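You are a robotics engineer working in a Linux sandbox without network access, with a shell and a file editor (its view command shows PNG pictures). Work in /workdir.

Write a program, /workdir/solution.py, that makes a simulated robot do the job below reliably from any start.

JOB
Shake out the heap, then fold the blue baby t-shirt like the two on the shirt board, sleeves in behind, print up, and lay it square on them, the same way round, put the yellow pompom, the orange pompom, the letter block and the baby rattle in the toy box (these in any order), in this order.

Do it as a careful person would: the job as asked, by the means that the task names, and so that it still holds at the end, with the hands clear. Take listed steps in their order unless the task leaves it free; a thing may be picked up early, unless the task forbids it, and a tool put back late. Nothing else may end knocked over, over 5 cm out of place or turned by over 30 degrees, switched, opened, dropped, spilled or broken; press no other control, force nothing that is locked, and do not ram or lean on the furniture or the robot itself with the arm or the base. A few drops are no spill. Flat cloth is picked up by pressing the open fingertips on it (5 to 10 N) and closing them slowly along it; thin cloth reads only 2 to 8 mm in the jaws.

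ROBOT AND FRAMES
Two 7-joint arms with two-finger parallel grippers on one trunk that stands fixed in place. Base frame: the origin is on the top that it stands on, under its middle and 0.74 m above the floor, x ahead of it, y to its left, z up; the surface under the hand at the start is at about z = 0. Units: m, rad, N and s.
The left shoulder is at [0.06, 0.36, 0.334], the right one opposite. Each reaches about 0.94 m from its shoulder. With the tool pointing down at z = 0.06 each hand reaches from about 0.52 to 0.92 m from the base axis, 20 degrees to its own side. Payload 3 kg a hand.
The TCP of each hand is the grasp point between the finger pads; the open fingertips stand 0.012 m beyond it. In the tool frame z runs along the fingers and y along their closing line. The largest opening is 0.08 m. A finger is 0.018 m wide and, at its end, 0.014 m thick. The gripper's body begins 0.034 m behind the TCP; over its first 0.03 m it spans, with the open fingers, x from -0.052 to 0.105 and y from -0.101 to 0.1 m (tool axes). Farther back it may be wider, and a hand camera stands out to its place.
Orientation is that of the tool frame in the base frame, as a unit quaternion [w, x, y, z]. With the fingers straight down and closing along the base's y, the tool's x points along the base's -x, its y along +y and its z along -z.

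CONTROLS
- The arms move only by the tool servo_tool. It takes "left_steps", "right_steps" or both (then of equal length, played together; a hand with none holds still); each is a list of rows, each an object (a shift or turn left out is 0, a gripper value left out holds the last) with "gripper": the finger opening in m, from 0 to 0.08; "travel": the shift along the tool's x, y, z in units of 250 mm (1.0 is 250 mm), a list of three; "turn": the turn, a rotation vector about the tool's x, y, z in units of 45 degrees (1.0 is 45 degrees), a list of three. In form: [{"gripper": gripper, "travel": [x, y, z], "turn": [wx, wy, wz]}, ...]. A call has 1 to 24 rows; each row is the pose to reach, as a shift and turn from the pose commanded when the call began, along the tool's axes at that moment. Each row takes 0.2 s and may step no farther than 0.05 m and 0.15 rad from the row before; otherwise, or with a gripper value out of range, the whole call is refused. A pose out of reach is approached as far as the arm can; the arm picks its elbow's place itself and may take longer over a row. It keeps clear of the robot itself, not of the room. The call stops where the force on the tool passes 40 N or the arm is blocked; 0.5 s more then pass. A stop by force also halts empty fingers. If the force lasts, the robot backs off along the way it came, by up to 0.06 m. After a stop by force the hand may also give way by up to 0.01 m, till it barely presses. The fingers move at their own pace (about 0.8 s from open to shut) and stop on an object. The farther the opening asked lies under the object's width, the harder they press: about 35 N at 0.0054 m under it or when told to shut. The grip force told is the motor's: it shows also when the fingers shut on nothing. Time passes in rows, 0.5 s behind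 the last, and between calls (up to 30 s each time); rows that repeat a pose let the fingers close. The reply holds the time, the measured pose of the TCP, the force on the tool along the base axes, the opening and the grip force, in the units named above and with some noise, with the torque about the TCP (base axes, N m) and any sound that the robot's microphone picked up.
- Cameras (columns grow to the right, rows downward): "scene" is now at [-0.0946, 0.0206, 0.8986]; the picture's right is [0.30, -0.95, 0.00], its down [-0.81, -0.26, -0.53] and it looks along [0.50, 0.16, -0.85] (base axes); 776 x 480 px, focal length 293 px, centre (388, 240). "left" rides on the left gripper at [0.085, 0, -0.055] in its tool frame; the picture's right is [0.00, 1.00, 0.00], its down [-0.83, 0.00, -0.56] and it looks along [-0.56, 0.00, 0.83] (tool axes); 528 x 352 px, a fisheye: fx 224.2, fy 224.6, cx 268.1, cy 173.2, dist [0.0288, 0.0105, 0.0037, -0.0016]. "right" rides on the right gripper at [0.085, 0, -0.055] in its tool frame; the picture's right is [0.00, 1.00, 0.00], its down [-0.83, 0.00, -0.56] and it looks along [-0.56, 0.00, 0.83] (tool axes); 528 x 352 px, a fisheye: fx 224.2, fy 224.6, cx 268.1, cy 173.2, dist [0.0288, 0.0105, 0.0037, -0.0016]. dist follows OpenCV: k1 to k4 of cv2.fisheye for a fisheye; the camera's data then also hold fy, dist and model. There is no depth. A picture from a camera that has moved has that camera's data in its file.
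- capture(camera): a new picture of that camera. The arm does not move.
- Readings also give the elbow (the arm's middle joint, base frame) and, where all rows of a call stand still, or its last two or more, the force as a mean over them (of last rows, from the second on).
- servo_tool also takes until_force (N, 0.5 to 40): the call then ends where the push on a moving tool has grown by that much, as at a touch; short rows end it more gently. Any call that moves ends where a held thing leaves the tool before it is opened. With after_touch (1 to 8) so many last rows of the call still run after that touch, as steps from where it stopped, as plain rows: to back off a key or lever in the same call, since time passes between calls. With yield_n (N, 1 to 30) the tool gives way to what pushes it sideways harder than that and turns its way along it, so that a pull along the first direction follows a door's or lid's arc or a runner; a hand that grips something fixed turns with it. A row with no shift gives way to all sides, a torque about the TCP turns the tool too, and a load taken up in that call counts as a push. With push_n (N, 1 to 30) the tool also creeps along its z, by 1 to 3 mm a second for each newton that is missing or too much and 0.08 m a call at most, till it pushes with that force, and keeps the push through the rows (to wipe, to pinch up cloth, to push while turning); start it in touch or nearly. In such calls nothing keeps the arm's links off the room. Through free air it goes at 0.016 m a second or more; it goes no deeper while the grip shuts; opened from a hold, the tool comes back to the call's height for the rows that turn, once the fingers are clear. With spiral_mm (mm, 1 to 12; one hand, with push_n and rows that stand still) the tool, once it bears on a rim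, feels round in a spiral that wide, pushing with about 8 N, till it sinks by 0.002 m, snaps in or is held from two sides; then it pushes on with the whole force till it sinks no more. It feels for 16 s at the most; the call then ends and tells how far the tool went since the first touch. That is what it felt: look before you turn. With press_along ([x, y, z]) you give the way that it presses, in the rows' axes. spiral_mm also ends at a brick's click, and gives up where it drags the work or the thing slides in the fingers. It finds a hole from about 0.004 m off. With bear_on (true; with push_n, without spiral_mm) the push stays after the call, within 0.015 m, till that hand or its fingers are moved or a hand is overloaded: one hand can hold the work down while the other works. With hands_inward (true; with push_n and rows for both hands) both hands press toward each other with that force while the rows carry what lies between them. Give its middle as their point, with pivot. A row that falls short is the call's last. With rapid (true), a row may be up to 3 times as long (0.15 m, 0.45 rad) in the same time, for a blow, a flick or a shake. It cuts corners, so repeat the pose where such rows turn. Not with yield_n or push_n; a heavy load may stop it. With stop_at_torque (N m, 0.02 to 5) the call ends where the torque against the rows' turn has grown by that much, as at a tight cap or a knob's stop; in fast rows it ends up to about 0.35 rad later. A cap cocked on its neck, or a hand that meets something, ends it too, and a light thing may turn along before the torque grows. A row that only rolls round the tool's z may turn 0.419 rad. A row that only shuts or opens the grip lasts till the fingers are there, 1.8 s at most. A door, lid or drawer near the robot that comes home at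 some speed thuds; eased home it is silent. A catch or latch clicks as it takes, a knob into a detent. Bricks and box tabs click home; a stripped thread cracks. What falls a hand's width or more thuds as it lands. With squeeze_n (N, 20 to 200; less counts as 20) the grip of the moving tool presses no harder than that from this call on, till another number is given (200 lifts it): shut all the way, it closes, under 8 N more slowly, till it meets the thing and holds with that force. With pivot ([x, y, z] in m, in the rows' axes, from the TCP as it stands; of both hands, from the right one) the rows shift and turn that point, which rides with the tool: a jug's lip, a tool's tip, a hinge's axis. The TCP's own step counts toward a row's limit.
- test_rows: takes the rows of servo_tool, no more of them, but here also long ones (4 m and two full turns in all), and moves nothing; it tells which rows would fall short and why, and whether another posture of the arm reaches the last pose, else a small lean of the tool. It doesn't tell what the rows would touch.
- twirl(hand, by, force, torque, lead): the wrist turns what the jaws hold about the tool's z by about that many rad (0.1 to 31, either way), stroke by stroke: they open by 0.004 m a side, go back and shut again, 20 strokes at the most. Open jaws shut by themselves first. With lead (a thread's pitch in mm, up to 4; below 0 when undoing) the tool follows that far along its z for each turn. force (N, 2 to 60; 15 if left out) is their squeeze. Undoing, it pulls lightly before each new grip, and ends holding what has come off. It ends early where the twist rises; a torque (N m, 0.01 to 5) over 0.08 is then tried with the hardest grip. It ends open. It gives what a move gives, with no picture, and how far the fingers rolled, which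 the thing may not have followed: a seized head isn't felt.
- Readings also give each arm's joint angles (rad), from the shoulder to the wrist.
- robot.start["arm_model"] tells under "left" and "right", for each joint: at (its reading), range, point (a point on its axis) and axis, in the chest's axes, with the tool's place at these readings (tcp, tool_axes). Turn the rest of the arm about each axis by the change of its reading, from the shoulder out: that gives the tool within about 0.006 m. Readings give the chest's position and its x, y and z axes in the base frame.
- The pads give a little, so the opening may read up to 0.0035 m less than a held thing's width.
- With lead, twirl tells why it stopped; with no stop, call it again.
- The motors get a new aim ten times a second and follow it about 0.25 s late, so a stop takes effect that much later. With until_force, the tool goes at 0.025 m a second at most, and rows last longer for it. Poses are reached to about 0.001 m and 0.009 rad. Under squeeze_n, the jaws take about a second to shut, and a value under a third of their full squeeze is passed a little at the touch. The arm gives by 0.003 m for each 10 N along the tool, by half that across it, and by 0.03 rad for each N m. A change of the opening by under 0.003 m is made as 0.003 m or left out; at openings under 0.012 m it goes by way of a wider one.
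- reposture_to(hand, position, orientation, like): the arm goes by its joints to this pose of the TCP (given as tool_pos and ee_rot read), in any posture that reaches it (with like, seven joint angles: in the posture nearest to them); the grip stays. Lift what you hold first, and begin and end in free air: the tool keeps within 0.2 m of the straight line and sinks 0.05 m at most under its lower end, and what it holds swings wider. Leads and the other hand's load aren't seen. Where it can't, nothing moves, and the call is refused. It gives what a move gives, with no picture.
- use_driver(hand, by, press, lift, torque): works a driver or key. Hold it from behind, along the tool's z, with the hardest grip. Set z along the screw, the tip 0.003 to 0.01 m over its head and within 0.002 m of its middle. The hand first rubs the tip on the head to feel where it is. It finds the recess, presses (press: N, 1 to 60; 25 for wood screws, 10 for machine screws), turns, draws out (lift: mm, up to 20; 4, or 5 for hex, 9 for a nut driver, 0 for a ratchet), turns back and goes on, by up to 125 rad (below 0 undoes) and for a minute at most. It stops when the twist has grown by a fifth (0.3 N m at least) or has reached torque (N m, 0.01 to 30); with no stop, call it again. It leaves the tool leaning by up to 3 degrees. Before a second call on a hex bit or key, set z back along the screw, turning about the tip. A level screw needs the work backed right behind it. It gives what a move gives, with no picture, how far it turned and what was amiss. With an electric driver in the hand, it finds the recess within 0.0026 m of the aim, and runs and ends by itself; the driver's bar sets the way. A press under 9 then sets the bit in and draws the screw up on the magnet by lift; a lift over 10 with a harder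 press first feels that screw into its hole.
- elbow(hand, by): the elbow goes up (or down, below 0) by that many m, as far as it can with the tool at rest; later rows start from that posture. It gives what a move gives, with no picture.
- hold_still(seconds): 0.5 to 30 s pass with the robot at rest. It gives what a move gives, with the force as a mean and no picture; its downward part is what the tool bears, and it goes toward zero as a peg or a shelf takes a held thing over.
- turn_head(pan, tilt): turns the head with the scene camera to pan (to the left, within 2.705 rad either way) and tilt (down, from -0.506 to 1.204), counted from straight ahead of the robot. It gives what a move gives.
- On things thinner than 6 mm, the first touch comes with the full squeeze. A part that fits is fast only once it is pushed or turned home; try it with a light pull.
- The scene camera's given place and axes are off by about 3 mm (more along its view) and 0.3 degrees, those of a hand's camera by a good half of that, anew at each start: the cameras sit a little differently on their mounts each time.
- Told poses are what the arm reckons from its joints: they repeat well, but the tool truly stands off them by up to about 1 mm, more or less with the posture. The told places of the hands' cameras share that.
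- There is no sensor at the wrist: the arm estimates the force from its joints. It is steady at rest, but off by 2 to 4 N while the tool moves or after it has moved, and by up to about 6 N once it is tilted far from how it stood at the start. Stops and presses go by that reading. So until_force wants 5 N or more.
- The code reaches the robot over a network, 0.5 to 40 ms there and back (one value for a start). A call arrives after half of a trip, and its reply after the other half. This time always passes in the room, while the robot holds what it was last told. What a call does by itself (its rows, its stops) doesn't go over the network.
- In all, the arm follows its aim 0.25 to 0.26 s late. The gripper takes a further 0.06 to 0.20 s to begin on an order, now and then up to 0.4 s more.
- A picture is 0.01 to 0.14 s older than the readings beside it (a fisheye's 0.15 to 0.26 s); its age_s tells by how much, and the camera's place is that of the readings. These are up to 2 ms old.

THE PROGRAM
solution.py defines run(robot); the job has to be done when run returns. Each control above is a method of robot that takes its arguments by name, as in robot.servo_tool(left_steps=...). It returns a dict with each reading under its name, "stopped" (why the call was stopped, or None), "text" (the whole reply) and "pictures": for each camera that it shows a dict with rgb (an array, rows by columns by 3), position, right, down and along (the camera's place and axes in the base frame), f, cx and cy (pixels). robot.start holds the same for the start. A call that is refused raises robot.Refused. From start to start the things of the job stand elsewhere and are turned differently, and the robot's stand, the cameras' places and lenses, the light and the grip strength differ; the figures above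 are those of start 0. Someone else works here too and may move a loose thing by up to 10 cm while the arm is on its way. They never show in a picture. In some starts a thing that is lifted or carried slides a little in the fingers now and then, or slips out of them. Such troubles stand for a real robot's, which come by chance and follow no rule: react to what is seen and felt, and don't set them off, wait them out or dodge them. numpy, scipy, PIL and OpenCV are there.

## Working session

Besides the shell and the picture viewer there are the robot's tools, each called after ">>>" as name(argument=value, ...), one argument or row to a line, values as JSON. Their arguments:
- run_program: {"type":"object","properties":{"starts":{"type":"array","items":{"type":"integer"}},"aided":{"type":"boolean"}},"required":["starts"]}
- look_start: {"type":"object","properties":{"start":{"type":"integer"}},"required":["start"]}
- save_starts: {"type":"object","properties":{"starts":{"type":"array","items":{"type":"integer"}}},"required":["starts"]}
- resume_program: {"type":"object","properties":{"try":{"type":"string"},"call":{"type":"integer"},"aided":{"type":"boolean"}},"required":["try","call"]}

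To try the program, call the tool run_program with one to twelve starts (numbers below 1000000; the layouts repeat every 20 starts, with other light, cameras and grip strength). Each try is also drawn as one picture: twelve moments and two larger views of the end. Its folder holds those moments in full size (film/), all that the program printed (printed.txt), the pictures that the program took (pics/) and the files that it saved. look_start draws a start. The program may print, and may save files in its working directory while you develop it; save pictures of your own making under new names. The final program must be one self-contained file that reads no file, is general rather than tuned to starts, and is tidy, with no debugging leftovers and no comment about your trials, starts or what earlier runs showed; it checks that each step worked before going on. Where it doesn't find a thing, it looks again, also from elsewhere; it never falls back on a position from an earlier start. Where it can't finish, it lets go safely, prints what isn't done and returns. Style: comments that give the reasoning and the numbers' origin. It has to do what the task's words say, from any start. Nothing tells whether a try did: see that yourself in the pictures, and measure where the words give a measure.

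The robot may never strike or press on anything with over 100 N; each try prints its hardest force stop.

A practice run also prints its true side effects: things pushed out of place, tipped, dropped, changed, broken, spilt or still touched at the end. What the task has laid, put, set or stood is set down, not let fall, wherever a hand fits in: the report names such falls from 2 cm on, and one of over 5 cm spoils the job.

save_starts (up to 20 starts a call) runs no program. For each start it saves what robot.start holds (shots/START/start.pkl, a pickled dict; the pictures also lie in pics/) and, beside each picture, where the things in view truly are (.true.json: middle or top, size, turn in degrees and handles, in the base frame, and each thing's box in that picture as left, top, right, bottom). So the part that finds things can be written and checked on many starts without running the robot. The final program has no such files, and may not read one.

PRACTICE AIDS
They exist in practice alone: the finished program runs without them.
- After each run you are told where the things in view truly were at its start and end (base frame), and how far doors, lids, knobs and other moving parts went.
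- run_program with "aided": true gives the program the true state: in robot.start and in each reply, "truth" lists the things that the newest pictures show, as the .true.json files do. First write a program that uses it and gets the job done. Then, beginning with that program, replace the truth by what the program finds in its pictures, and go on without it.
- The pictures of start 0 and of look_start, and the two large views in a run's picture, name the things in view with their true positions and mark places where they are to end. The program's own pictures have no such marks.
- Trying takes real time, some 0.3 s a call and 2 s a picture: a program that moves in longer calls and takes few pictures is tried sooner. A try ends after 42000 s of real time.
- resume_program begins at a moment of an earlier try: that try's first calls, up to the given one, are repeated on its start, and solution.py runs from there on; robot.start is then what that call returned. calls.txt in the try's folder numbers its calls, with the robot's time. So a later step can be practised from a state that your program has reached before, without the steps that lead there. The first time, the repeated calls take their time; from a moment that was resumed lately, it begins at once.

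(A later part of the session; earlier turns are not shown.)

View /workdir/pics/a.png

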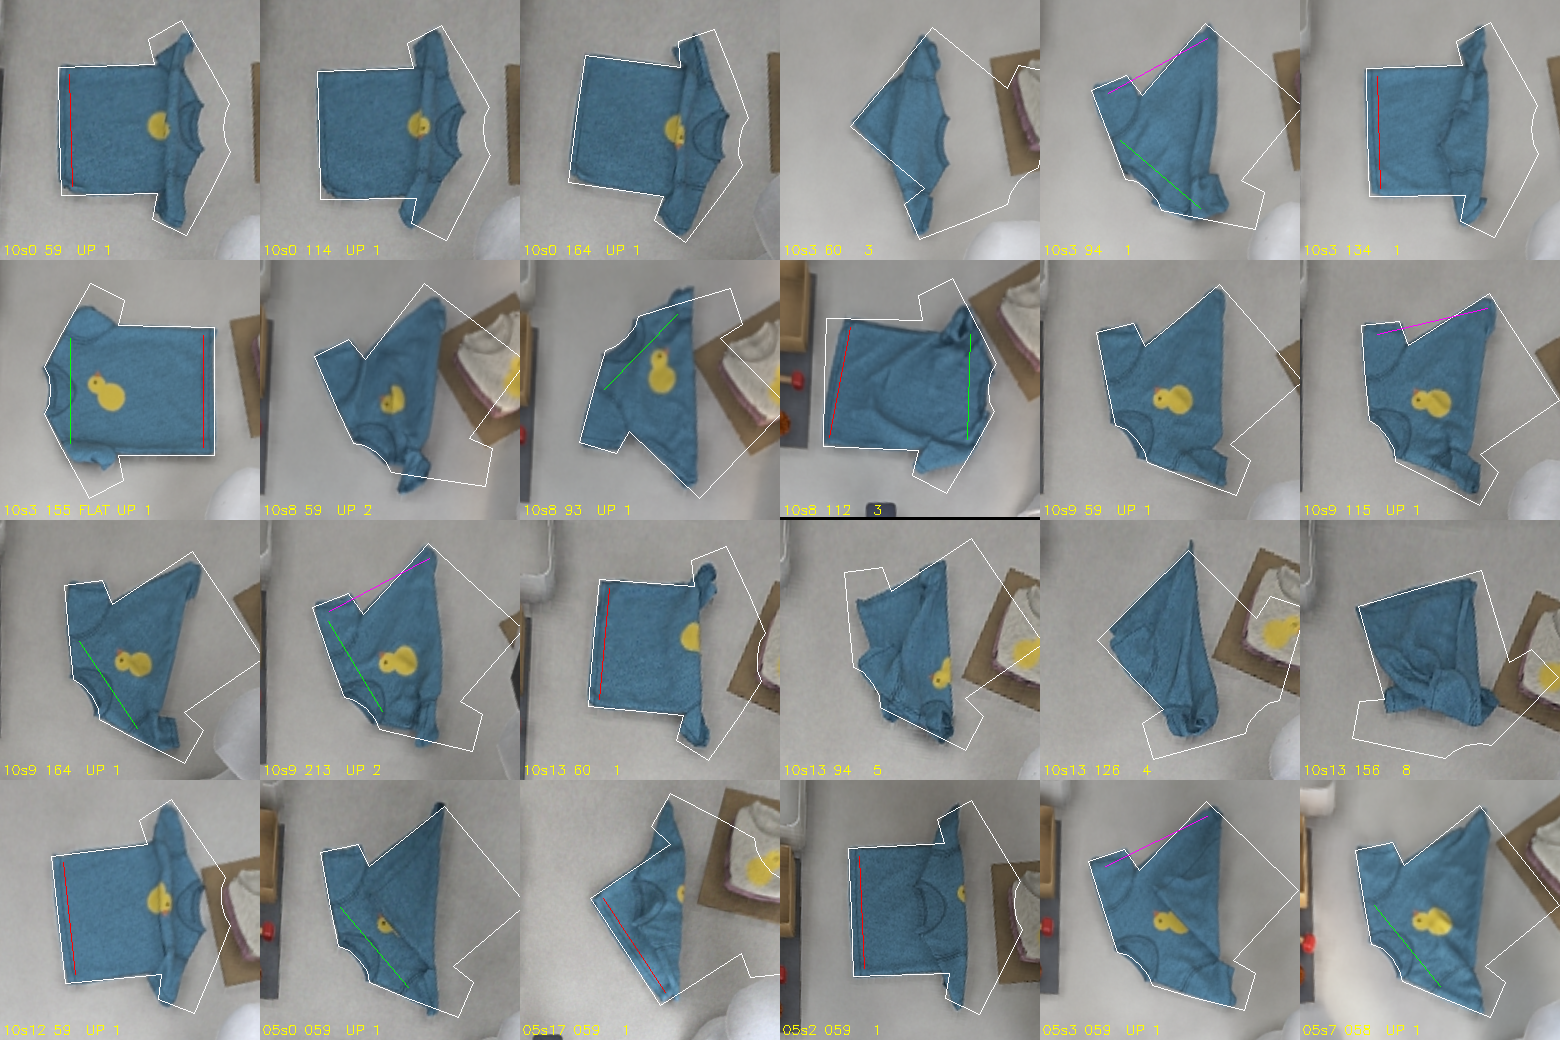

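```bash
cd /workdir; wc -l src/*.py dev/*.py *.py; cat src/10_head.py src/20_vision.py
```

```text
    88 src/10_head.py
   173 src/20_vision.py
    94 src/30_things.py
   184 src/40_rig.py
    72 src/50_desk.py
   199 src/55_model.py
   347 src/60_shirt.py
   202 src/70_toys.py
    62 dev/base.py
    15 dev/e1.py
    11 dev/e2.py
    16 dev/e3.py
    61 dev/e4.py
    35 dev/e5.py
    12 dev/e6.py
    30 dev/e7.py
    32 dev/e8.py
    88 dev/fit.py
    26 dev/log.py
    36 dev/vis0.py
    37 common.py
     9 lg.py
    63 mock.py
    15 ov.py
    13 sheet.py
  1333 solution.py
    37 t_arm.py
    14 t_fit.py
    17 t_hold.py
    19 t_plan.py
    20 t_things.py
  3360 total
"""Shake out a baby t-shirt, fold it like those on the shirt board, lay it on them, and box the toys.

All seeing is done in top views: a picture is projected onto a level plane, things are cut out by
colour, and their known outlines are matched to the cut-outs. Lengths are in m, angles in rad.
"""
import contextlib
import functools
import itertools

import cv2
import numpy as np
from scipy.spatial import cKDTree
from scipy.spatial.transform import Rotation

HANDS = ('left', 'right')
SHOULDER = {'left': np.array([0.06, 0.36]), 'right': np.array([0.06, -0.36])}


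class Setback(Exception):
    """A step did not work; the caller looks again and tries anew."""


class GiveUp(Exception):
    """A part of the job cannot be done."""


def report(setback):
    print(f'Trying again: {setback}.')


# ---------------------------------------------------------------- plane geometry

def unit(angle):
    return np.stack([np.cos(angle), np.sin(angle)], -1)


def bearing(v):
    return float(np.arctan2(v[1], v[0]))


def wrap(angle, period=2 * np.pi):
    return (angle + period / 2) % period - period / 2


def length(v):
    return np.linalg.norm(v, axis=-1)


def turned(points, angle):
    points = np.asarray(points, float)
    c, s = np.cos(angle), np.sin(angle)
    return np.stack([c * points[..., 0] - s * points[..., 1], s * points[..., 0] + c * points[..., 1]], -1)


def rectangle(along, across):
    return np.array([(-1, -1), (1, -1), (1, 1), (-1, 1)]) * (along / 2, across / 2)


def edge_points(polygon, step=0.005):
    """Evenly spaced points round a polygon, with their outward normals."""
    polygon = np.asarray(polygon, float)
    if cv2.contourArea(polygon.astype(np.float32), oriented=True) < 0:
        polygon = polygon[::-1]
    ring = np.vstack([polygon, polygon[:1]])
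    run = np.r_[0, np.cumsum(length(np.diff(ring, axis=0)))]
    at = np.arange(0, run[-1], step)
    points = np.stack([np.interp(at, run, ring[:, k]) for k in (0, 1)], 1)
    way = np.roll(points, -2, 0) - np.roll(points, 2, 0)
    return points, turned(way, -np.pi / 2) / np.maximum(length(way), 1e-9)[:, None]


def beyond(polygon, points):
    """How far each point lies outside a polygon (below 0: inside)."""
    ring = np.asarray(polygon, np.float32)
    return -np.array([cv2.pointPolygonTest(ring, (float(x), float(y)), True) for x, y in points])


class Place:
    """Where a flat thing lies: the origin of its own frame and the bearing of its first axis."""

    def __init__(self, at, heading):
        self.at, self.heading = np.array(at, float), float(heading)

    def world(self, own):
        return self.at + turned(own, self.heading)

    def own(self, world):
        return turned(np.asarray(world) - self.at, -self.heading)


# ---------------------------------------------------------------- top views

# The grid covers the desk in front of the robot; 2 mm is about what the cameras resolve there.
CELL, CORNER = 0.002, np.array([0.80, 0.50])
GRID = CORNER - CELL * np.stack(np.meshgrid(np.arange(370), np.arange(640), indexing='ij'), -1)


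def project(picture, points):
    d = points - np.asarray(picture['position'])
    x, y, z = (d @ np.asarray(picture[axis]) for axis in ('right', 'down', 'along'))
    if picture.get('model') == 'fisheye':
        r = np.maximum(np.hypot(x, y), 1e-9)
        angle = np.arctan2(r, z)
        scale = angle * np.polyval([*picture['dist'][::-1], 1], angle ** 2) / r
    else:
        scale = 1 / np.maximum(z, 1e-6)
    return picture['cx'] + picture['f'] * x * scale, picture['cy'] + picture.get('fy', picture['f']) * y * scale


def balanced(rgb):
    """The picture without its colour cast: desk, wall and robot, which fill most of it, are grey."""
    rgb = rgb.astype(np.float32)
    sample = rgb[::4, ::4].reshape(-1, 3)
    low, high = sample.min(1), sample.max(1)
    grey = sample[(low > 40) & (high < 250) & (low > 0.62 * high) & (sample[:, 2] < 1.25 * sample[:, 0])]
    return rgb / np.median(grey / grey.mean(1, keepdims=True), axis=0) if len(grey) > 200 else rgb


def square(cells):
    return np.ones((cells, cells), np.uint8)


class TopView:
    """Pictures projected onto the level plane at height z; each cell comes from the nearest camera."""

    def __init__(self, pictures, z):
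        self.rgb = np.zeros((*GRID.shape[:2], 3), np.float32)
        nearest = np.full(GRID.shape[:2], np.inf)
        for picture in pictures:
            rows, columns = picture['rgb'].shape[:2]
            u, v = project(picture, np.dstack([GRID, np.full(GRID.shape[:2], z)]))
            seen = (u > 1) & (u < columns - 1) & (v > 1) & (v < rows - 1)
            if picture.get('model') == 'fisheye':
                # The hand's own fingers begin at 0.64 of the picture's height, the dark rim at 1.15 f.
                seen &= (v < 0.62 * rows) & (np.hypot(u - picture['cx'], v - picture['cy']) < 1.1 * picture['f'])
            away = np.where(seen, length(GRID - np.asarray(picture['position'])[:2]), np.inf)
            rgb = cv2.remap(balanced(picture['rgb']), np.float32(u - 0.5), np.float32(v - 0.5), cv2.INTER_LINEAR)
            self.rgb[away < nearest] = rgb[away < nearest]
            nearest = np.minimum(nearest, away)
        self.seen, self.z, self.eye = np.isfinite(nearest), z, np.asarray(pictures[0]['position'])
        r, g, b = np.moveaxis(cv2.GaussianBlur(self.rgb, (0, 0), 0.8) + 4, -1, 0)
        # Colour ratios that do not change with brightness; all are 0 on grey.
        self.warm, self.red, self.yellow = (r - b) / (r + b), (r - g) / (r + g), (g - b) / (g + b)

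    def blobs(self, mask, gap=0.01, least=0.0002):
        """Filled patches of a mask, largest first; gaps are bridged, specks under `least` m2 dropped."""
        mask = cv2.morphologyEx((mask & self.seen).astype(np.uint8), cv2.MORPH_OPEN, square(3))
        mask = cv2.morphologyEx(mask, cv2.MORPH_CLOSE, square(int(gap / CELL) | 1))
        rings, _ = cv2.findContours(mask, cv2.RETR_EXTERNAL, cv2.CHAIN_APPROX_NONE)
        rings = [ring for ring in rings if cv2.contourArea(ring) * CELL ** 2 > least]
        return [Blob(self, ring) for ring in sorted(rings, key=cv2.contourArea, reverse=True)]

    def shirt(self):
        # The blue cloth reads about -0.28 warm and -0.19 red; the limits lie half way to grey.
        blobs = self.blobs((self.warm < -0.15) & (self.red < -0.09), least=0.002)
        return blobs[0] if blobs else None

    def duck(self):
        """Cells in the colour of the shirts' print, which reads about 0.5 yellow and 0.07 red."""
        return self.seen & (self.yellow > 0.27) & (self.red < 0.13)

    def square_edges(self, at, inner, outer):
        """The bearing, within 45 degrees of x, of the edges of a square that show in a ring round a point."""
        along, across = np.gradient(cv2.GaussianBlur(self.rgb[..., 0], (0, 0), 0.6))
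        slope = (along + 1j * across)[(length(GRID - at) > inner) & (length(GRID - at) < outer)]
        return float(np.angle(np.sum(slope ** 4 / (np.abs(slope) ** 2 + 1))) / 4)

    def cardboard(self):
        """Cells in the colour of the box and the shirt board: about 0.27 warm and 0.11 red."""
        return (self.warm > 0.16) & (self.red > 0.05) & (self.yellow > 0.08) & (self.warm < 0.45)


class Blob:
    """A patch in a top view: its cells and the part of its rim that is a true edge, not the view's."""

    def __init__(self, view, ring):
        self.view, self.ring = view, ring
        self.mask = cv2.drawContours(np.zeros(GRID.shape[:2], np.uint8), [ring], -1, 1, -1) > 0
        self.points = GRID[self.mask]
        self.centre, self.area = self.points.mean(0), len(self.points) * CELL ** 2
        self.polygon = CORNER - CELL * ring[:, 0, ::-1]
        rim, normals = edge_points(self.polygon)
        row, column = np.round((CORNER - rim) / CELL).astype(int).T
        true_edge = cv2.erode(view.seen.astype(np.uint8), square(7), borderValue=0)[row, column] > 0
        self.whole = bool(true_edge.all())
        # The ring runs through the outermost cells' middles, half a cell inside the edge.
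        self.rim, self.normals = (rim + normals * CELL / 2)[true_edge], normals[true_edge]

    def hull(self):
        return Blob(self.view, cv2.convexHull(self.ring))

    def cuboid(self, sides, bottom, top):
        """The place of the cuboid whose silhouette is most like this patch, and the mean miss of the rim."""
        eye, fits = self.view.eye, []
        spread = (eye[2] - self.view.z) / (eye[2] - np.array([bottom, top]))
        for heading in np.radians(np.arange(-90, 90, 2)):
            place = Place(self.centre, heading)
            for _ in range(2):
                corners = eye[:2] + (place.world(rectangle(*sides)) - eye[:2]) * spread[:, None, None]
                silhouette = cv2.convexHull(corners.reshape(-1, 2).astype(np.float32))[:, 0]
                moments = cv2.moments(silhouette)
                shift = self.centre - np.array([moments['m10'], moments['m01']]) / moments['m00']
                place.at += shift
            fits.append((np.abs(beyond(silhouette + shift, self.rim)).mean(), place))
        miss, place = min(fits, key=lambda fit: fit[0])
        return place, miss


class Outline:
    """The known outline of a flat thing, to be matched to a rim that may show only a part of it."""

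    NEAR = 0.006    # a rim point this near counts as on the outline: two pixels of the scene camera

    def __init__(self, polygon):
        self.polygon = np.asarray(polygon, float)
        self.points, self.normals = edge_points(polygon)
        self.tree = cKDTree(self.oriented(self.points, self.normals))

    @staticmethod
    def oriented(points, normals):
        """Points for a neighbour search in which an edge facing another way counts as farther."""
        return np.hstack([points, 0.008 * normals])

    def settle(self, place, blob):
        """Slide the outline from `place` onto the blob's rim, heeding ever nearer points only."""
        for reach in (0.02, 0.015, 0.012, 0.009, 0.007, 0.007, 0.007):
            rim = place.own(blob.rim)
            away, k = self.tree.query(self.oriented(rim, turned(blob.normals, -place.heading)))
            near = away < reach
            if near.sum() < 10:
                break
            rim, normal = rim[near], self.normals[k[near]]
            rates = np.column_stack([normal, rim[:, 0] * normal[:, 1] - rim[:, 1] * normal[:, 0]])
            misses = ((rim - self.points[k[near]]) * normal).sum(1)
            # The small damping holds still what a lone straight edge leaves free.
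            step = np.linalg.solve(rates.T @ rates + np.diag([0.5, 0.5, 0.002]), rates.T @ misses)
            place = Place(place.world(step[:2]), place.heading + step[2])
        return place

    def shown(self, place, blob):
        """For each point of the outline, whether the blob's rim runs there."""
        rim = cKDTree(self.oriented(place.own(blob.rim), turned(blob.normals, -place.heading)))
        return rim.query(self.oriented(self.points, self.normals))[0] < 1.3 * self.NEAR

    def score(self, place, blob):
        """Rim on the outline speaks for a place, rim well outside it against."""
        return self.shown(place, blob).sum() - 0.7 * (beyond(self.polygon, place.own(blob.rim)) > 2 * self.NEAR).sum()

    def find(self, blob):
        """Likely places, best first: rim points vote for the shifts that put a like-facing edge on them."""
        bin_size, peaks = 0.008, []
        for heading in np.radians(np.arange(0, 360, 4)):
            i, j = np.nonzero(blob.normals @ turned(self.normals, heading).T > 0.95)
            bins = np.round((blob.rim[i] - turned(self.points[j], heading) - blob.centre) / bin_size).astype(int) + 100
            votes = np.bincount(bins[:, 0] * 200 + bins[:, 1], minlength=40000).reshape(200, 200)
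            votes = cv2.GaussianBlur(votes.astype(np.float32), (3, 3), 0.7)
            best = np.array(np.unravel_index(votes.argmax(), votes.shape))
            peaks.append((votes.max(), Place(blob.centre + (best - 100) * bin_size, heading)))
        tops = [p for k, p in enumerate(peaks) if p[0] >= max(peaks[k - 1][0], peaks[(k + 1) % len(peaks)][0])]
        places = [self.settle(place, blob) for _, place in sorted(tops, key=lambda p: -p[0])[:10]]
        return sorted(places, key=lambda place: -self.score(place, blob))
```

```bash
cd /workdir; cat src/40_rig.py src/50_desk.py
```

```text
# ---------------------------------------------------------------- moving

STRAIGHT_DOWN = np.diag([-1.0, 1.0, -1.0])
FINGERTIP = 0.012       # the fingertips stand this far beyond the TCP
WRIST = 0.22            # and the wrist this far behind it
WRIST_RANGE = 2.3       # the last joint turns 2.9 either way, but near its ends the elbow swings out


class Pose:
    """A hand pointing down: TCP, the bearing toward which its camera looks, and the lean of its top.

    The jaws close across that bearing. `grip` None keeps the opening.
    """

    def __init__(self, at, z, facing, grip=None, lean=(0, 0)):
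        self.at, self.z, self.facing = np.array(at, float), float(z), float(facing)
        self.grip, self.lean = grip, np.array(lean, float)

    def but(self, **changes):
        return Pose(**{**vars(self), **changes})

    def raised(self, z):
        """The pose backed off along the fingers to height z."""
        return self.but(at=self.at + self.lean * (z - self.z), z=z)

    def axes(self):
        tip = Rotation.from_rotvec([-self.lean[1], self.lean[0], 0]) * Rotation.from_rotvec([0, 0, self.facing])
        return tip.as_matrix() @ STRAIGHT_DOWN


# At rest the hands are out of the scene camera's view of the middle of the desk, with the elbows up.
PARKED = {'left': Pose((0.38, 0.36), 0.3, -0.8, 0.04), 'right': Pose((0.42, -0.52), 0.3, 0.4, 0.04)}
RESTING = {'left': [0, -0.7, 0, 2.8, 0, 1.0, -0.8], 'right': [-0.4, -0.45, 0, 2.6, 0, 1.0, -0.8]}


def wrist_middle(hand, at):
    """The facing at which the last joint stands in the middle of its useful range."""
    return bearing(at - SHOULDER[hand]) + (-0.4 if hand == 'left' else 0.4)


def wrist_turn(hand, pose):
    return wrap(pose.facing - wrist_middle(hand, pose.at))


def facing_for(hand, at, closing, like=None):
    """Of the two facings that close the jaws along a bearing, the one nearer to `like` or to mid-range."""
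    middle = wrist_middle(hand, at)
    like = middle if like is None else like
    options = [f for f in (closing - np.pi / 2, closing + np.pi / 2) if abs(wrap(f - middle)) < WRIST_RANGE]
    return min(options, key=lambda f: abs(wrap(f - like)))


def lack(gap, wanted):
    """The cost of a gap that is too small; costs are squared lengths."""
    return np.maximum(wanted - gap, 0) ** 2


def strain(left, right):
    """The cost of having the wrists over these points, with limits mapped by test_rows.

    A wrist stays 0.27 to 0.75 from its shoulder, 0.27 from the other, and 0.21 from the other arm.
    """
    cost = 0
    for shoulder, wrist, other in ((SHOULDER['left'], left, right), (SHOULDER['right'], right, left)):
        arm, other = wrist - shoulder, other - shoulder
        reach = length(arm)
        nearest = arm * np.clip((arm * other).sum(-1) / reach ** 2, 0, 1)[..., None]
        # The elbow can often dodge the other hand, so that limit counts for less.
        cost = cost + lack(reach, 0.27) + lack(-reach, -0.75) + lack(length(other), 0.27) + 0.3 * lack(length(other - nearest), 0.21)
    return cost


def each(poses, change):
    return {hand: change(pose) for hand, pose in poses.items()}


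class Rig:
    """The robot, commanded by lists of poses for one hand or both."""

    def __init__(self, robot):
        self.robot, self.state = robot, robot.start

    def call(self, tool, **arguments):
        try:
            reply = getattr(self.robot, tool)(**arguments)
        except self.robot.Refused as refusal:
            raise Setback(f'{tool} was refused: {refusal}') from refusal
        if 'left_tool_pos' in reply:
            self.state = reply
        return reply

    def picture(self, camera):
        return self.call('capture', camera=camera)['pictures'][camera]

    def opening(self, hand):
        return self.state[hand + '_gripper_width']

    def measured(self, hand):
        w, x, y, z = self.state[hand + '_ee_rot']
        return np.array(self.state[hand + '_tool_pos'], float), Rotation.from_quat([x, y, z, w]).as_matrix()

    def pose(self, hand):
        tcp, axes = self.measured(hand)
        top = -axes[:2, 2]
        lean = top * np.arcsin(min(length(top), 1)) / max(length(top), 1e-9)
        level = Rotation.from_rotvec([lean[1], -lean[0], 0]).as_matrix() @ axes
        return Pose(tcp[:2], tcp[2], bearing(-level[:2, 0]), lean=lean)

    def paths(self, goals, step, turn):
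        """Poses from where the hands are through their goals, in step with each other.

        A wrist turns through the middle of its range, never across the gap between its ends.
        """
        goals = {hand: [poses] if isinstance(poses, Pose) else poses for hand, poses in goals.items()}
        last, paths = {hand: self.pose(hand) for hand in goals}, {hand: [] for hand in goals}
        for stage in zip(*goals.values()):
            legs, count = [], 1
            for hand, b in zip(goals, stage):
                a = last[hand]
                swing = wrap(wrist_middle(hand, b.at) - wrist_middle(hand, a.at)) + wrist_turn(hand, b) - wrist_turn(hand, a)
                count = max(count, np.hypot(length(b.at - a.at), b.z - a.z) / step,
                            np.hypot(swing, length(b.lean - a.lean)) / turn)
                legs.append((hand, a, b, swing))
                last[hand] = b
            for hand, a, b, swing in legs:
                paths[hand] += [Pose(a.at + t * (b.at - a.at), a.z + t * (b.z - a.z), a.facing + t * swing, b.grip,
                                     a.lean + t * (b.lean - a.lean))
                                for t in np.linspace(0, 1, int(np.ceil(count)) + 1)[1:]]
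        return paths

    def rows(self, hand, poses):
        """Poses as the servo's rows: along the tool's axes, in units of 0.25 m and 45 degrees."""
        tcp, axes = self.measured(hand)
        return [{'travel': (axes.T @ (np.r_[pose.at, pose.z] - tcp) / 0.25).tolist(),
                 'turn': (Rotation.from_matrix(axes.T @ pose.axes()).as_rotvec() / (np.pi / 4)).tolist(),
                 **({} if pose.grip is None else {'gripper': float(pose.grip)})} for pose in poses]

    def reaches(self, goals):
        """Whether the arms can go through these poses without meeting a limit or each other."""
        paths = self.paths(goals, step=0.1, turn=0.3)
        count = len(next(iter(paths.values())))
        keep = np.unique(np.linspace(0, count - 1, 24).round().astype(int))
        rows = {hand + '_steps': self.rows(hand, [path[k] for k in keep]) for hand, path in paths.items()}
        return 'every row is in reach' in self.call('test_rows', **rows)['text']

    def play(self, paths, **options):
        """Send rows, 24 to a call; gives the reason if the robot stopped."""
        for first in range(0, len(next(iter(paths.values()))), 24):
            rows = {hand + '_steps': self.rows(hand, path[first:first + 24]) for hand, path in paths.items()}
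            stopped = self.call('servo_tool', **rows, **options)['stopped']
            if stopped:
                return stopped
        return None

    def move(self, goals, step=0.04, rest=0):
        """Go through the goals. The steps stay a little under the servo's limits of 0.05 m and 0.15 rad."""
        paths = {hand: path + path[-1:] * rest for hand, path in self.paths(goals, step, 0.125).items()}
        stopped = self.play(paths)
        for hand, path in paths.items():
            if stopped or length(self.measured(hand)[0] - np.r_[path[-1].at, path[-1].z]) > 0.02:
                raise Setback(f'the {hand} hand did not get where it was sent: {stopped}')

    def park(self, hands=HANDS):
        """Bring empty hands to their rest, by the joints where an arm has wound itself up."""
        goals = {hand: [self.pose(hand).raised(max(self.pose(hand).z, 0.12)), PARKED[hand]] for hand in hands}
        if self.reaches(goals):
            self.play(self.paths(goals, 0.045, 0.14))
        for hand in [*hands, *hands]:
            rest = PARKED[hand]
            if length(self.pose(hand).at - rest.at) > 0.02 or self.state[hand + '_elbow'][2] < 0.55:
                x, y, z, w = Rotation.from_matrix(rest.axes()).as_quat()
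                with contextlib.suppress(Setback):
                    self.move({hand: self.pose(hand).raised(max(self.pose(hand).z, 0.2)).but(grip=rest.grip)})
                with contextlib.suppress(Setback):
                    self.call('reposture_to', hand=hand, position=[*rest.at, rest.z], orientation=[w, x, y, z], like=RESTING[hand])

    def feel_down(self, goals):
        """Lower the hands to their goals or to the first touch; 6 N is just over the reading's error."""
        return bool(self.play(self.paths(goals, 0.01, 0.1), until_force=6))

    def grip(self, openings, **options):
        self.call('servo_tool', **{hand + '_steps': [{'gripper': float(v)}] for hand, v in openings.items()}, **options)


# ---------------------------------------------------------------- the room to work in

# The outposts of a hand in tool axes: the underside of the gripper's body and of its camera, and the wrist.
OUTPOSTS = np.array([(x, y, -0.034) for x in (-0.022, 0.022) for y in np.linspace(-0.1, 0.1, 7)]
                    + [(x, y, -0.040) for x in (0.07, 0.105) for y in (-0.03, 0.03)]
                    + [(*(0.07 * unit(k * np.pi / 3)), -0.28) for k in range(6)])


def gap_to(place, sides, points):
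    """How far points lie outside a rectangle (below 0: inside)."""
    over = np.abs(place.own(points)) - np.asarray(sides) / 2
    return length(np.maximum(over, 0)) + np.minimum(over.max(-1), 0)


def room_among(blocks, points, z):
    """The gap from points at height z to the nearest block, given as place, sides and top.

    Heights are known better than places, so a gap over a block counts threefold.
    """
    return np.min([np.maximum(gap_to(place, sides, points), 3 * (z - top)) for place, sides, top in blocks], 0)


def hand_room(room, pose, shifts=np.zeros(2)):
    """The least gap round a hand, or one such gap for each of many shifts of its pose."""
    points = np.r_[pose.at, pose.z] + OUTPOSTS @ pose.axes().T
    return room(points[:, :2] + shifts[..., None, :], points[:, 2]).min(-1)


class Desk:
    """What stands round the free middle of the desk, as blocks with a height."""

    def __init__(self, box, pile, tub_side):
        self.box, self.pile = box, pile
        # The box stands at the far end of the toy board, and the tub, 0.2 deep, between it and the wall.
        self.toy_board = Place(box.world((-0.09, 0)), box.heading)
        self.wall = box.at[0] + 0.305
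        self.fixed = [(Place((self.wall - 0.105, tub_side + 0.135), 0), (0.21, 0.27), TUB_RIM),
                      (Place((self.wall + 0.5, 0), 0), (1, 3), 2),
                      (Place((0, 0), 0), (0.18, 0.2), 2),
                      (pile, PILE_SIZE, PILE_TOP)]
        feet = [(Place(foot, 0), (0.16, 0.18), 0.3) for foot in SHOULDER.values()]
        blocks = [*self.fixed, *feet, (self.toy_board, (0.35, 0.2), BOX_RIM)]
        # Planning asks for the room at millions of points, so it is kept in a table.
        self.table = room_among(blocks, GRID[::2, ::2], np.arange(0, 0.09, CELL)[:, None, None])
        # The lane is a strip along x for laying the bunched shirt, which is up to 0.3 wide.
        ys = np.arange(box.at[1], pile.at[1], -0.01)
        strips = np.stack(np.meshgrid(np.arange(0.25, 0.56, 0.03), ys), -1)
        self.lane = ys[np.minimum(self.room(strips, 0).min(1), 0.175).argmax()]

    def room(self, points, z):
        cells = np.broadcast_arrays(np.divide(z, CELL), *np.moveaxis((CORNER - points) / (2 * CELL), -1, 0))
        return self.table[tuple(np.clip(np.round(c).astype(int), 0, n - 1) for c, n in zip(cells, self.table.shape))]


def survey(rig):
    """Park the arms and find the box and the pile, from the head first and then from the hands."""
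    rig.call('turn_head', pan=-0.15, tilt=1.05)
    rig.park()
    scene = rig.picture('scene')
    box, pile = find_box([scene]), find_pile([scene])
    for x in (0.42, 0.34, 0.5):
        if box is None:
            rig.move({'left': Pose((x, 0.32), 0.38, -np.pi / 2)}, rest=1)
            box = find_box([rig.picture('left')])
        if pile is None:
            rig.move({'right': Pose((x, -0.58), 0.42, np.pi / 2)}, rest=1)
            pile = find_pile([rig.picture('right')])
    if box is None or pile is None:
        raise GiveUp('the toy box was not found' if box is None else 'the pile of folded shirts was not found')
    return Desk(box, pile, find_tub_side([scene], box))
```

```bash
cd /workdir; cat src/55_model.py
```

```text
# ---------------------------------------------------------------- the shirt's shape

# The shirt's own axes: the first runs from the hem to the collar, the second across. The outline
# was measured on the shirt lying flat: hem, side, armpit, sleeve, shoulder, neck.
HALF_SHIRT = np.array([(0, 0), (0, 0.128), (0.192, 0.130), (0.181, 0.180), (0.249, 0.215), (0.304, 0.117),
                       (0.341, 0.048), (0.331, 0.028), (0.328, 0)])
SHIRT = Outline(np.vstack([HALF_SHIRT, HALF_SHIRT[-2:0:-1] * (1, -1)]))
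SHIRT_LENGTH, PRINT_AT = 0.341, np.array([0.22, 0])
# Folded, it has the fold at one end and the collar at the other.
BUNDLE = Outline([(-0.089, -0.078), (0.073, -0.085), (0.089, -0.048), (0.078, 0), (0.089, 0.048), (0.073, 0.085), (-0.089, 0.078)])

BITE = 0.022            # a pinch takes in this much cloth from the edge

# The side folds taper like the pile's: as wide as it at the shoulders, and at the hem so narrow
# that the two flaps meet in the middle, where one pinch takes both.
SIDE_CREASE = np.array([(0, 0.068), (0.32, 0.083)])
SIDE_GRIPS = np.array([(0.02, 0.128 - BITE), (0.232, 0.206 - BITE)])
# The cross fold brings the hem to just under the back of the neck.
CROSS_CREASE = 0.161


class Hold:
    """Two points by which the shirt hangs open, because it lies to one side of their line."""

    def __init__(self, *grips):
        self.grips = np.array(grips)
        line = Place(self.grips.mean(0), bearing(self.grips[1] - self.grips[0]) + np.pi / 2)
        if line.own((SHIRT_LENGTH / 2, 0))[0] > 0:
            line.heading += np.pi
        ahead, aside = line.own(SHIRT.points).T
        self.out, self.drop = line.heading, -ahead.min()
        near = (ahead > -0.05) & (np.abs(aside) < length(self.grips[1] - self.grips[0]) / 2 + 0.035)
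        self.edges = near & (aside > 0), near & (aside < 0)

    def is_free(self, place, blob):
        """Whether the shirt's own edge shows round both points."""
        shown = SHIRT.shown(place, blob)
        return beyond(blob.polygon, place.world(self.grips)).max() < -0.005 and min(shown[e].mean() for e in self.edges) > 0.6


# Hung from the hem, the shirt lands smooth. The other holds serve to bring the hem free.
HEM = Hold((BITE, 0.112), (BITE, -0.112))
HOLDS = [HEM, Hold((0.288, 0.105), (0.288, -0.105)), Hold(*SIDE_GRIPS), Hold(*SIDE_GRIPS * (1, -1))]


def print_is_up(place, blob):
    # A flap may cover most of the duck; its head alone is some 80 cells.
    return (length(place.own(GRID[blob.view.duck() & blob.mask]) - PRINT_AT) < 0.045).sum() > 25


def lies_flat(place, blob):
    """Nothing sticks out and the body lies open. The sleeves may be curled, since they go inside."""
    missing = beyond(blob.polygon, place.world(SHIRT.points))
    along, across = np.abs(SHIRT.points).T
    body, collar = (along < 0.16) | (across < 0.11), along > 0.31
    return (SHIRT.shown(place, blob)[body].mean() > 0.75 and beyond(SHIRT.polygon, place.own(blob.rim)).max() < 0.025
            and missing[body].max() < 0.022 and missing[collar].max() < 0.013)


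def span(place, blob, first=-1.0, last=1.0):
    """The least and greatest own coordinates of a blob, within a stretch along its first axis."""
    own = place.own(blob.points)
    own = own[(own[:, 0] > first) & (own[:, 0] < last)]
    if not len(own):
        raise Setback('the shirt is not where it was left')
    return np.percentile(own, [0.3, 99.7], axis=0)


def mirrored(points, crease):
    line = Place(crease[0], bearing(crease[1] - crease[0]))
    return line.world(line.own(points) * (1, -1))


# ---------------------------------------------------------------- planning for two hands

PINCH_OPENING = 0.04    # so the outer finger lands beside the cloth and sweeps the edge up
PINCH_HEIGHT = FINGERTIP + 0.003
LAY_HEIGHT = 0.03       # laid cloth is let go from here; the gripper's body then clears box and pile
DRAG = 0.025            # laid cloth is drawn on by this much, which pulls it straight
# Leaning the hands makes room between the arms. In a pinch both fingertips have to stay level.
PINCH_LEANS = np.array([0, 0.15, -0.15, 0.3, -0.3])
FREE_LEANS = np.vstack([(0, 0), *(lean * unit(np.arange(8) * np.pi / 4) for lean in (0.2, 0.4))])
MOST_CROSSING = 1.8


def crossing(points):
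    """How far the line from the right hand to the left is turned from that of the shoulders."""
    return wrap(bearing(points[0] - points[1]) - np.pi / 2)


def left_first(points):
    return points if points[0, 1] > points[1, 1] else points[::-1]


def points_of(poses):
    return np.array([poses[hand].at for hand in HANDS])


def astride(pose, out):
    """The open hand's pose for a pinch: its inner finger stands where the shut jaws will."""
    return pose.but(at=pose.at + unit(out) * PINCH_OPENING / 2, grip=PINCH_OPENING)


class Planner:
    """Chooses poses and places by their cost: 0 with room to spare, else the squares of the lacking gaps.

    Pairs of points list the left hand's first. With `shifts`, a cost is given for each shift of the whole.
    """

    def __init__(self, desk):
        self.desk = desk

    def leaning(self, poses, leans, shifts, then=()):
        """The cost of two poses at their best leans, and these; `then` is where the hands go on to."""
        own = [np.stack([lack(hand_room(self.desk.room, poses[hand].but(lean=lean), shifts), 0.012) + 0.001 * lean @ lean
                         for lean in leans], -1) + 0.01 * lack(-abs(wrist_turn(hand, poses[hand])), 0.1 - WRIST_RANGE)
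               for hand in HANDS]
        cost = own[0][..., :, None] + own[1][..., None, :]
        for points in (points_of(poses), *then):
            left, right = (point + shifts[..., None, :] + WRIST * leans for point in points)
            cost = cost + strain(left[..., :, None, :], right[..., None, :, :])
        best = np.unravel_index(cost.argmin(), cost.shape)[-2:]
        return cost.min((-1, -2)), dict(zip(HANDS, leans[list(best)]))

    def pinch(self, points, out, shifts=np.zeros(2), then=()):
        """The cost and the poses of a pinch at an edge that faces `out`; the cameras are turned outward."""
        facing = out + np.pi / 2 * np.sign(wrap(bearing(points[0] - points[1]) - out))
        poses = {'left': Pose(points[0], PINCH_HEIGHT, facing + np.pi), 'right': Pose(points[1], PINCH_HEIGHT, facing)}
        cost, leans = self.leaning(each(poses, lambda pose: astride(pose, out)), np.outer(PINCH_LEANS, unit(facing)), shifts, then)
        return cost, {hand: poses[hand].but(lean=leans[hand]) for hand in HANDS}

    def carried(self, poses, points, z, shifts=np.zeros(2)):
        """The cost and the poses of two hands that have gone to other points, turning with their line."""
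        turn = crossing(points) - crossing(points_of(poses))
        poses = {hand: Pose(at, z, poses[hand].facing + turn) for hand, at in zip(HANDS, points)}
        cost, leans = self.leaning(poses, FREE_LEANS, shifts)
        return cost, {hand: poses[hand].but(lean=leans[hand]) for hand in HANDS}

    def takings(self, place, hold, shifts=np.zeros(2)):
        """The ways to take a hold, as cost, poses and which hand has which point of the shirt."""
        return [(*self.pinch(place.world(grips), place.heading + hold.out, shifts), grips)
                for grips in (hold.grips, hold.grips[::-1]) if abs(crossing(place.world(grips))) < MOST_CROSSING]

    def side_fold(self, place, side, shifts=np.zeros(2)):
        """The cost, the poses, the crease and the outward bearing for turning one side in."""
        crease, grips = place.world(SIDE_CREASE * (1, side)), place.world(SIDE_GRIPS * (1, side))
        out = bearing(crease[1] - crease[0]) + side * np.pi / 2
        ways = [self.pinch(points, out, shifts, then=[mirrored(points, crease)])
                for points in (grips, grips[::-1]) if abs(crossing(points)) < MOST_CROSSING]
        return np.min([way[0] for way in ways], 0), min(ways, key=lambda way: way[0].min())[1], crease, out

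    def overlap(self, place, shifts, wanted):
        return lack(self.desk.room(place.world(SHIRT.points[::3]) + shifts[..., None, :], 0.002).min(-1), wanted)

    def folding(self, place, shifts=np.zeros(2)):
        """The cost of folding the shirt where it lies."""
        hem = Pose(place.world((0, 0)), PINCH_HEIGHT + 0.003, place.heading + np.pi / 2)
        hem_room = np.maximum(*(hand_room(self.desk.room, hem.but(facing=hem.facing + turn), shifts) for turn in (0, np.pi)))
        return (self.overlap(place, shifts, 0.012) + lack(hem_room, 0.009)
                + sum(self.side_fold(place, side, shifts)[0] for side in (1, -1)))

    def landings(self, hold, grips, poses, flips):
        """Where to lay a held shirt, best first, as cost, place, the hands' last points and their way.

        The hem has to be easy to take there, and after a hold by the hem the folding counts most.
        """
        xs, ys = np.arange(0.3, 0.56, 0.02), self.desk.lane + np.arange(-0.14, 0.11, 0.01)
        middles, found = np.stack(np.meshgrid(xs, ys), -1).reshape(-1, 2), []
        for flip, heading in itertools.product(flips, np.radians(np.arange(0, 360, 10))):
            place, face = Place(-SHIRT_LENGTH / 2 * unit(heading), heading), -1 if flip else 1
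            ends, way = place.world(grips * (1, face)), unit(heading + face * hold.out)
            if abs(crossing(ends)) > MOST_CROSSING:
                continue
            hem = np.min([taking[0] for taking in self.takings(place, HEM, middles)], 0)
            cost = self.folding(place, middles) + 0.3 * hem if hold is HEM else self.overlap(place, middles, 0.012) + hem
            cost += self.overlap(place, middles - DRAG * way, 0.005) + 0.001 * self.overlap(place, middles, 0.1)
            cost += self.carried(poses, ends - (hold.drop + 2 * DRAG) * way, hold.drop, middles)[0]
            cost += self.carried(poses, ends, LAY_HEIGHT, middles)[0]
            best = middles[cost.argmin()]
            found.append((cost.min(), Place(place.at + best, heading), ends + best, way))
        return sorted(found, key=lambda landing: landing[0])

    def laying(self, poses, ends, way, drop):
        """The hands' paths from a hold to hanging behind the landing, and from there down onto it."""
        start, height = points_of(poses), drop + 0.1
        first, last, apart = crossing(start), crossing(ends), length(start[0] - start[1])
        here, there = start.mean(0), ends.mean(0)
        behind = there - (drop + 2 * DRAG) * way
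        # The hands keep their distance while their line turns, so the cloth stays spread.
        lifting = [(here + t * (behind - here), first + t * (last - first), height)
                   for t in np.linspace(0, 1, 2 + int(abs(last - first) / 0.4))]
        # Going down as fast as ahead lays the cloth without drawing it; the last stretch draws it straight.
        laying = [(behind, last, drop + 0.035), (there - DRAG * way, last, LAY_HEIGHT + 0.015), (there, last, LAY_HEIGHT)]
        stages = [each(poses, lambda pose: pose.but(z=max(pose.z, 0.08)))]
        stages += [self.carried(poses, middle + np.outer((0.5, -0.5), apart * unit(line + np.pi / 2)), z)[1]
                   for middle, line, z in lifting + laying]
        return [{hand: [stage[hand] for stage in part] for hand in HANDS} for part in (stages[:-3], stages[-3:])]
```

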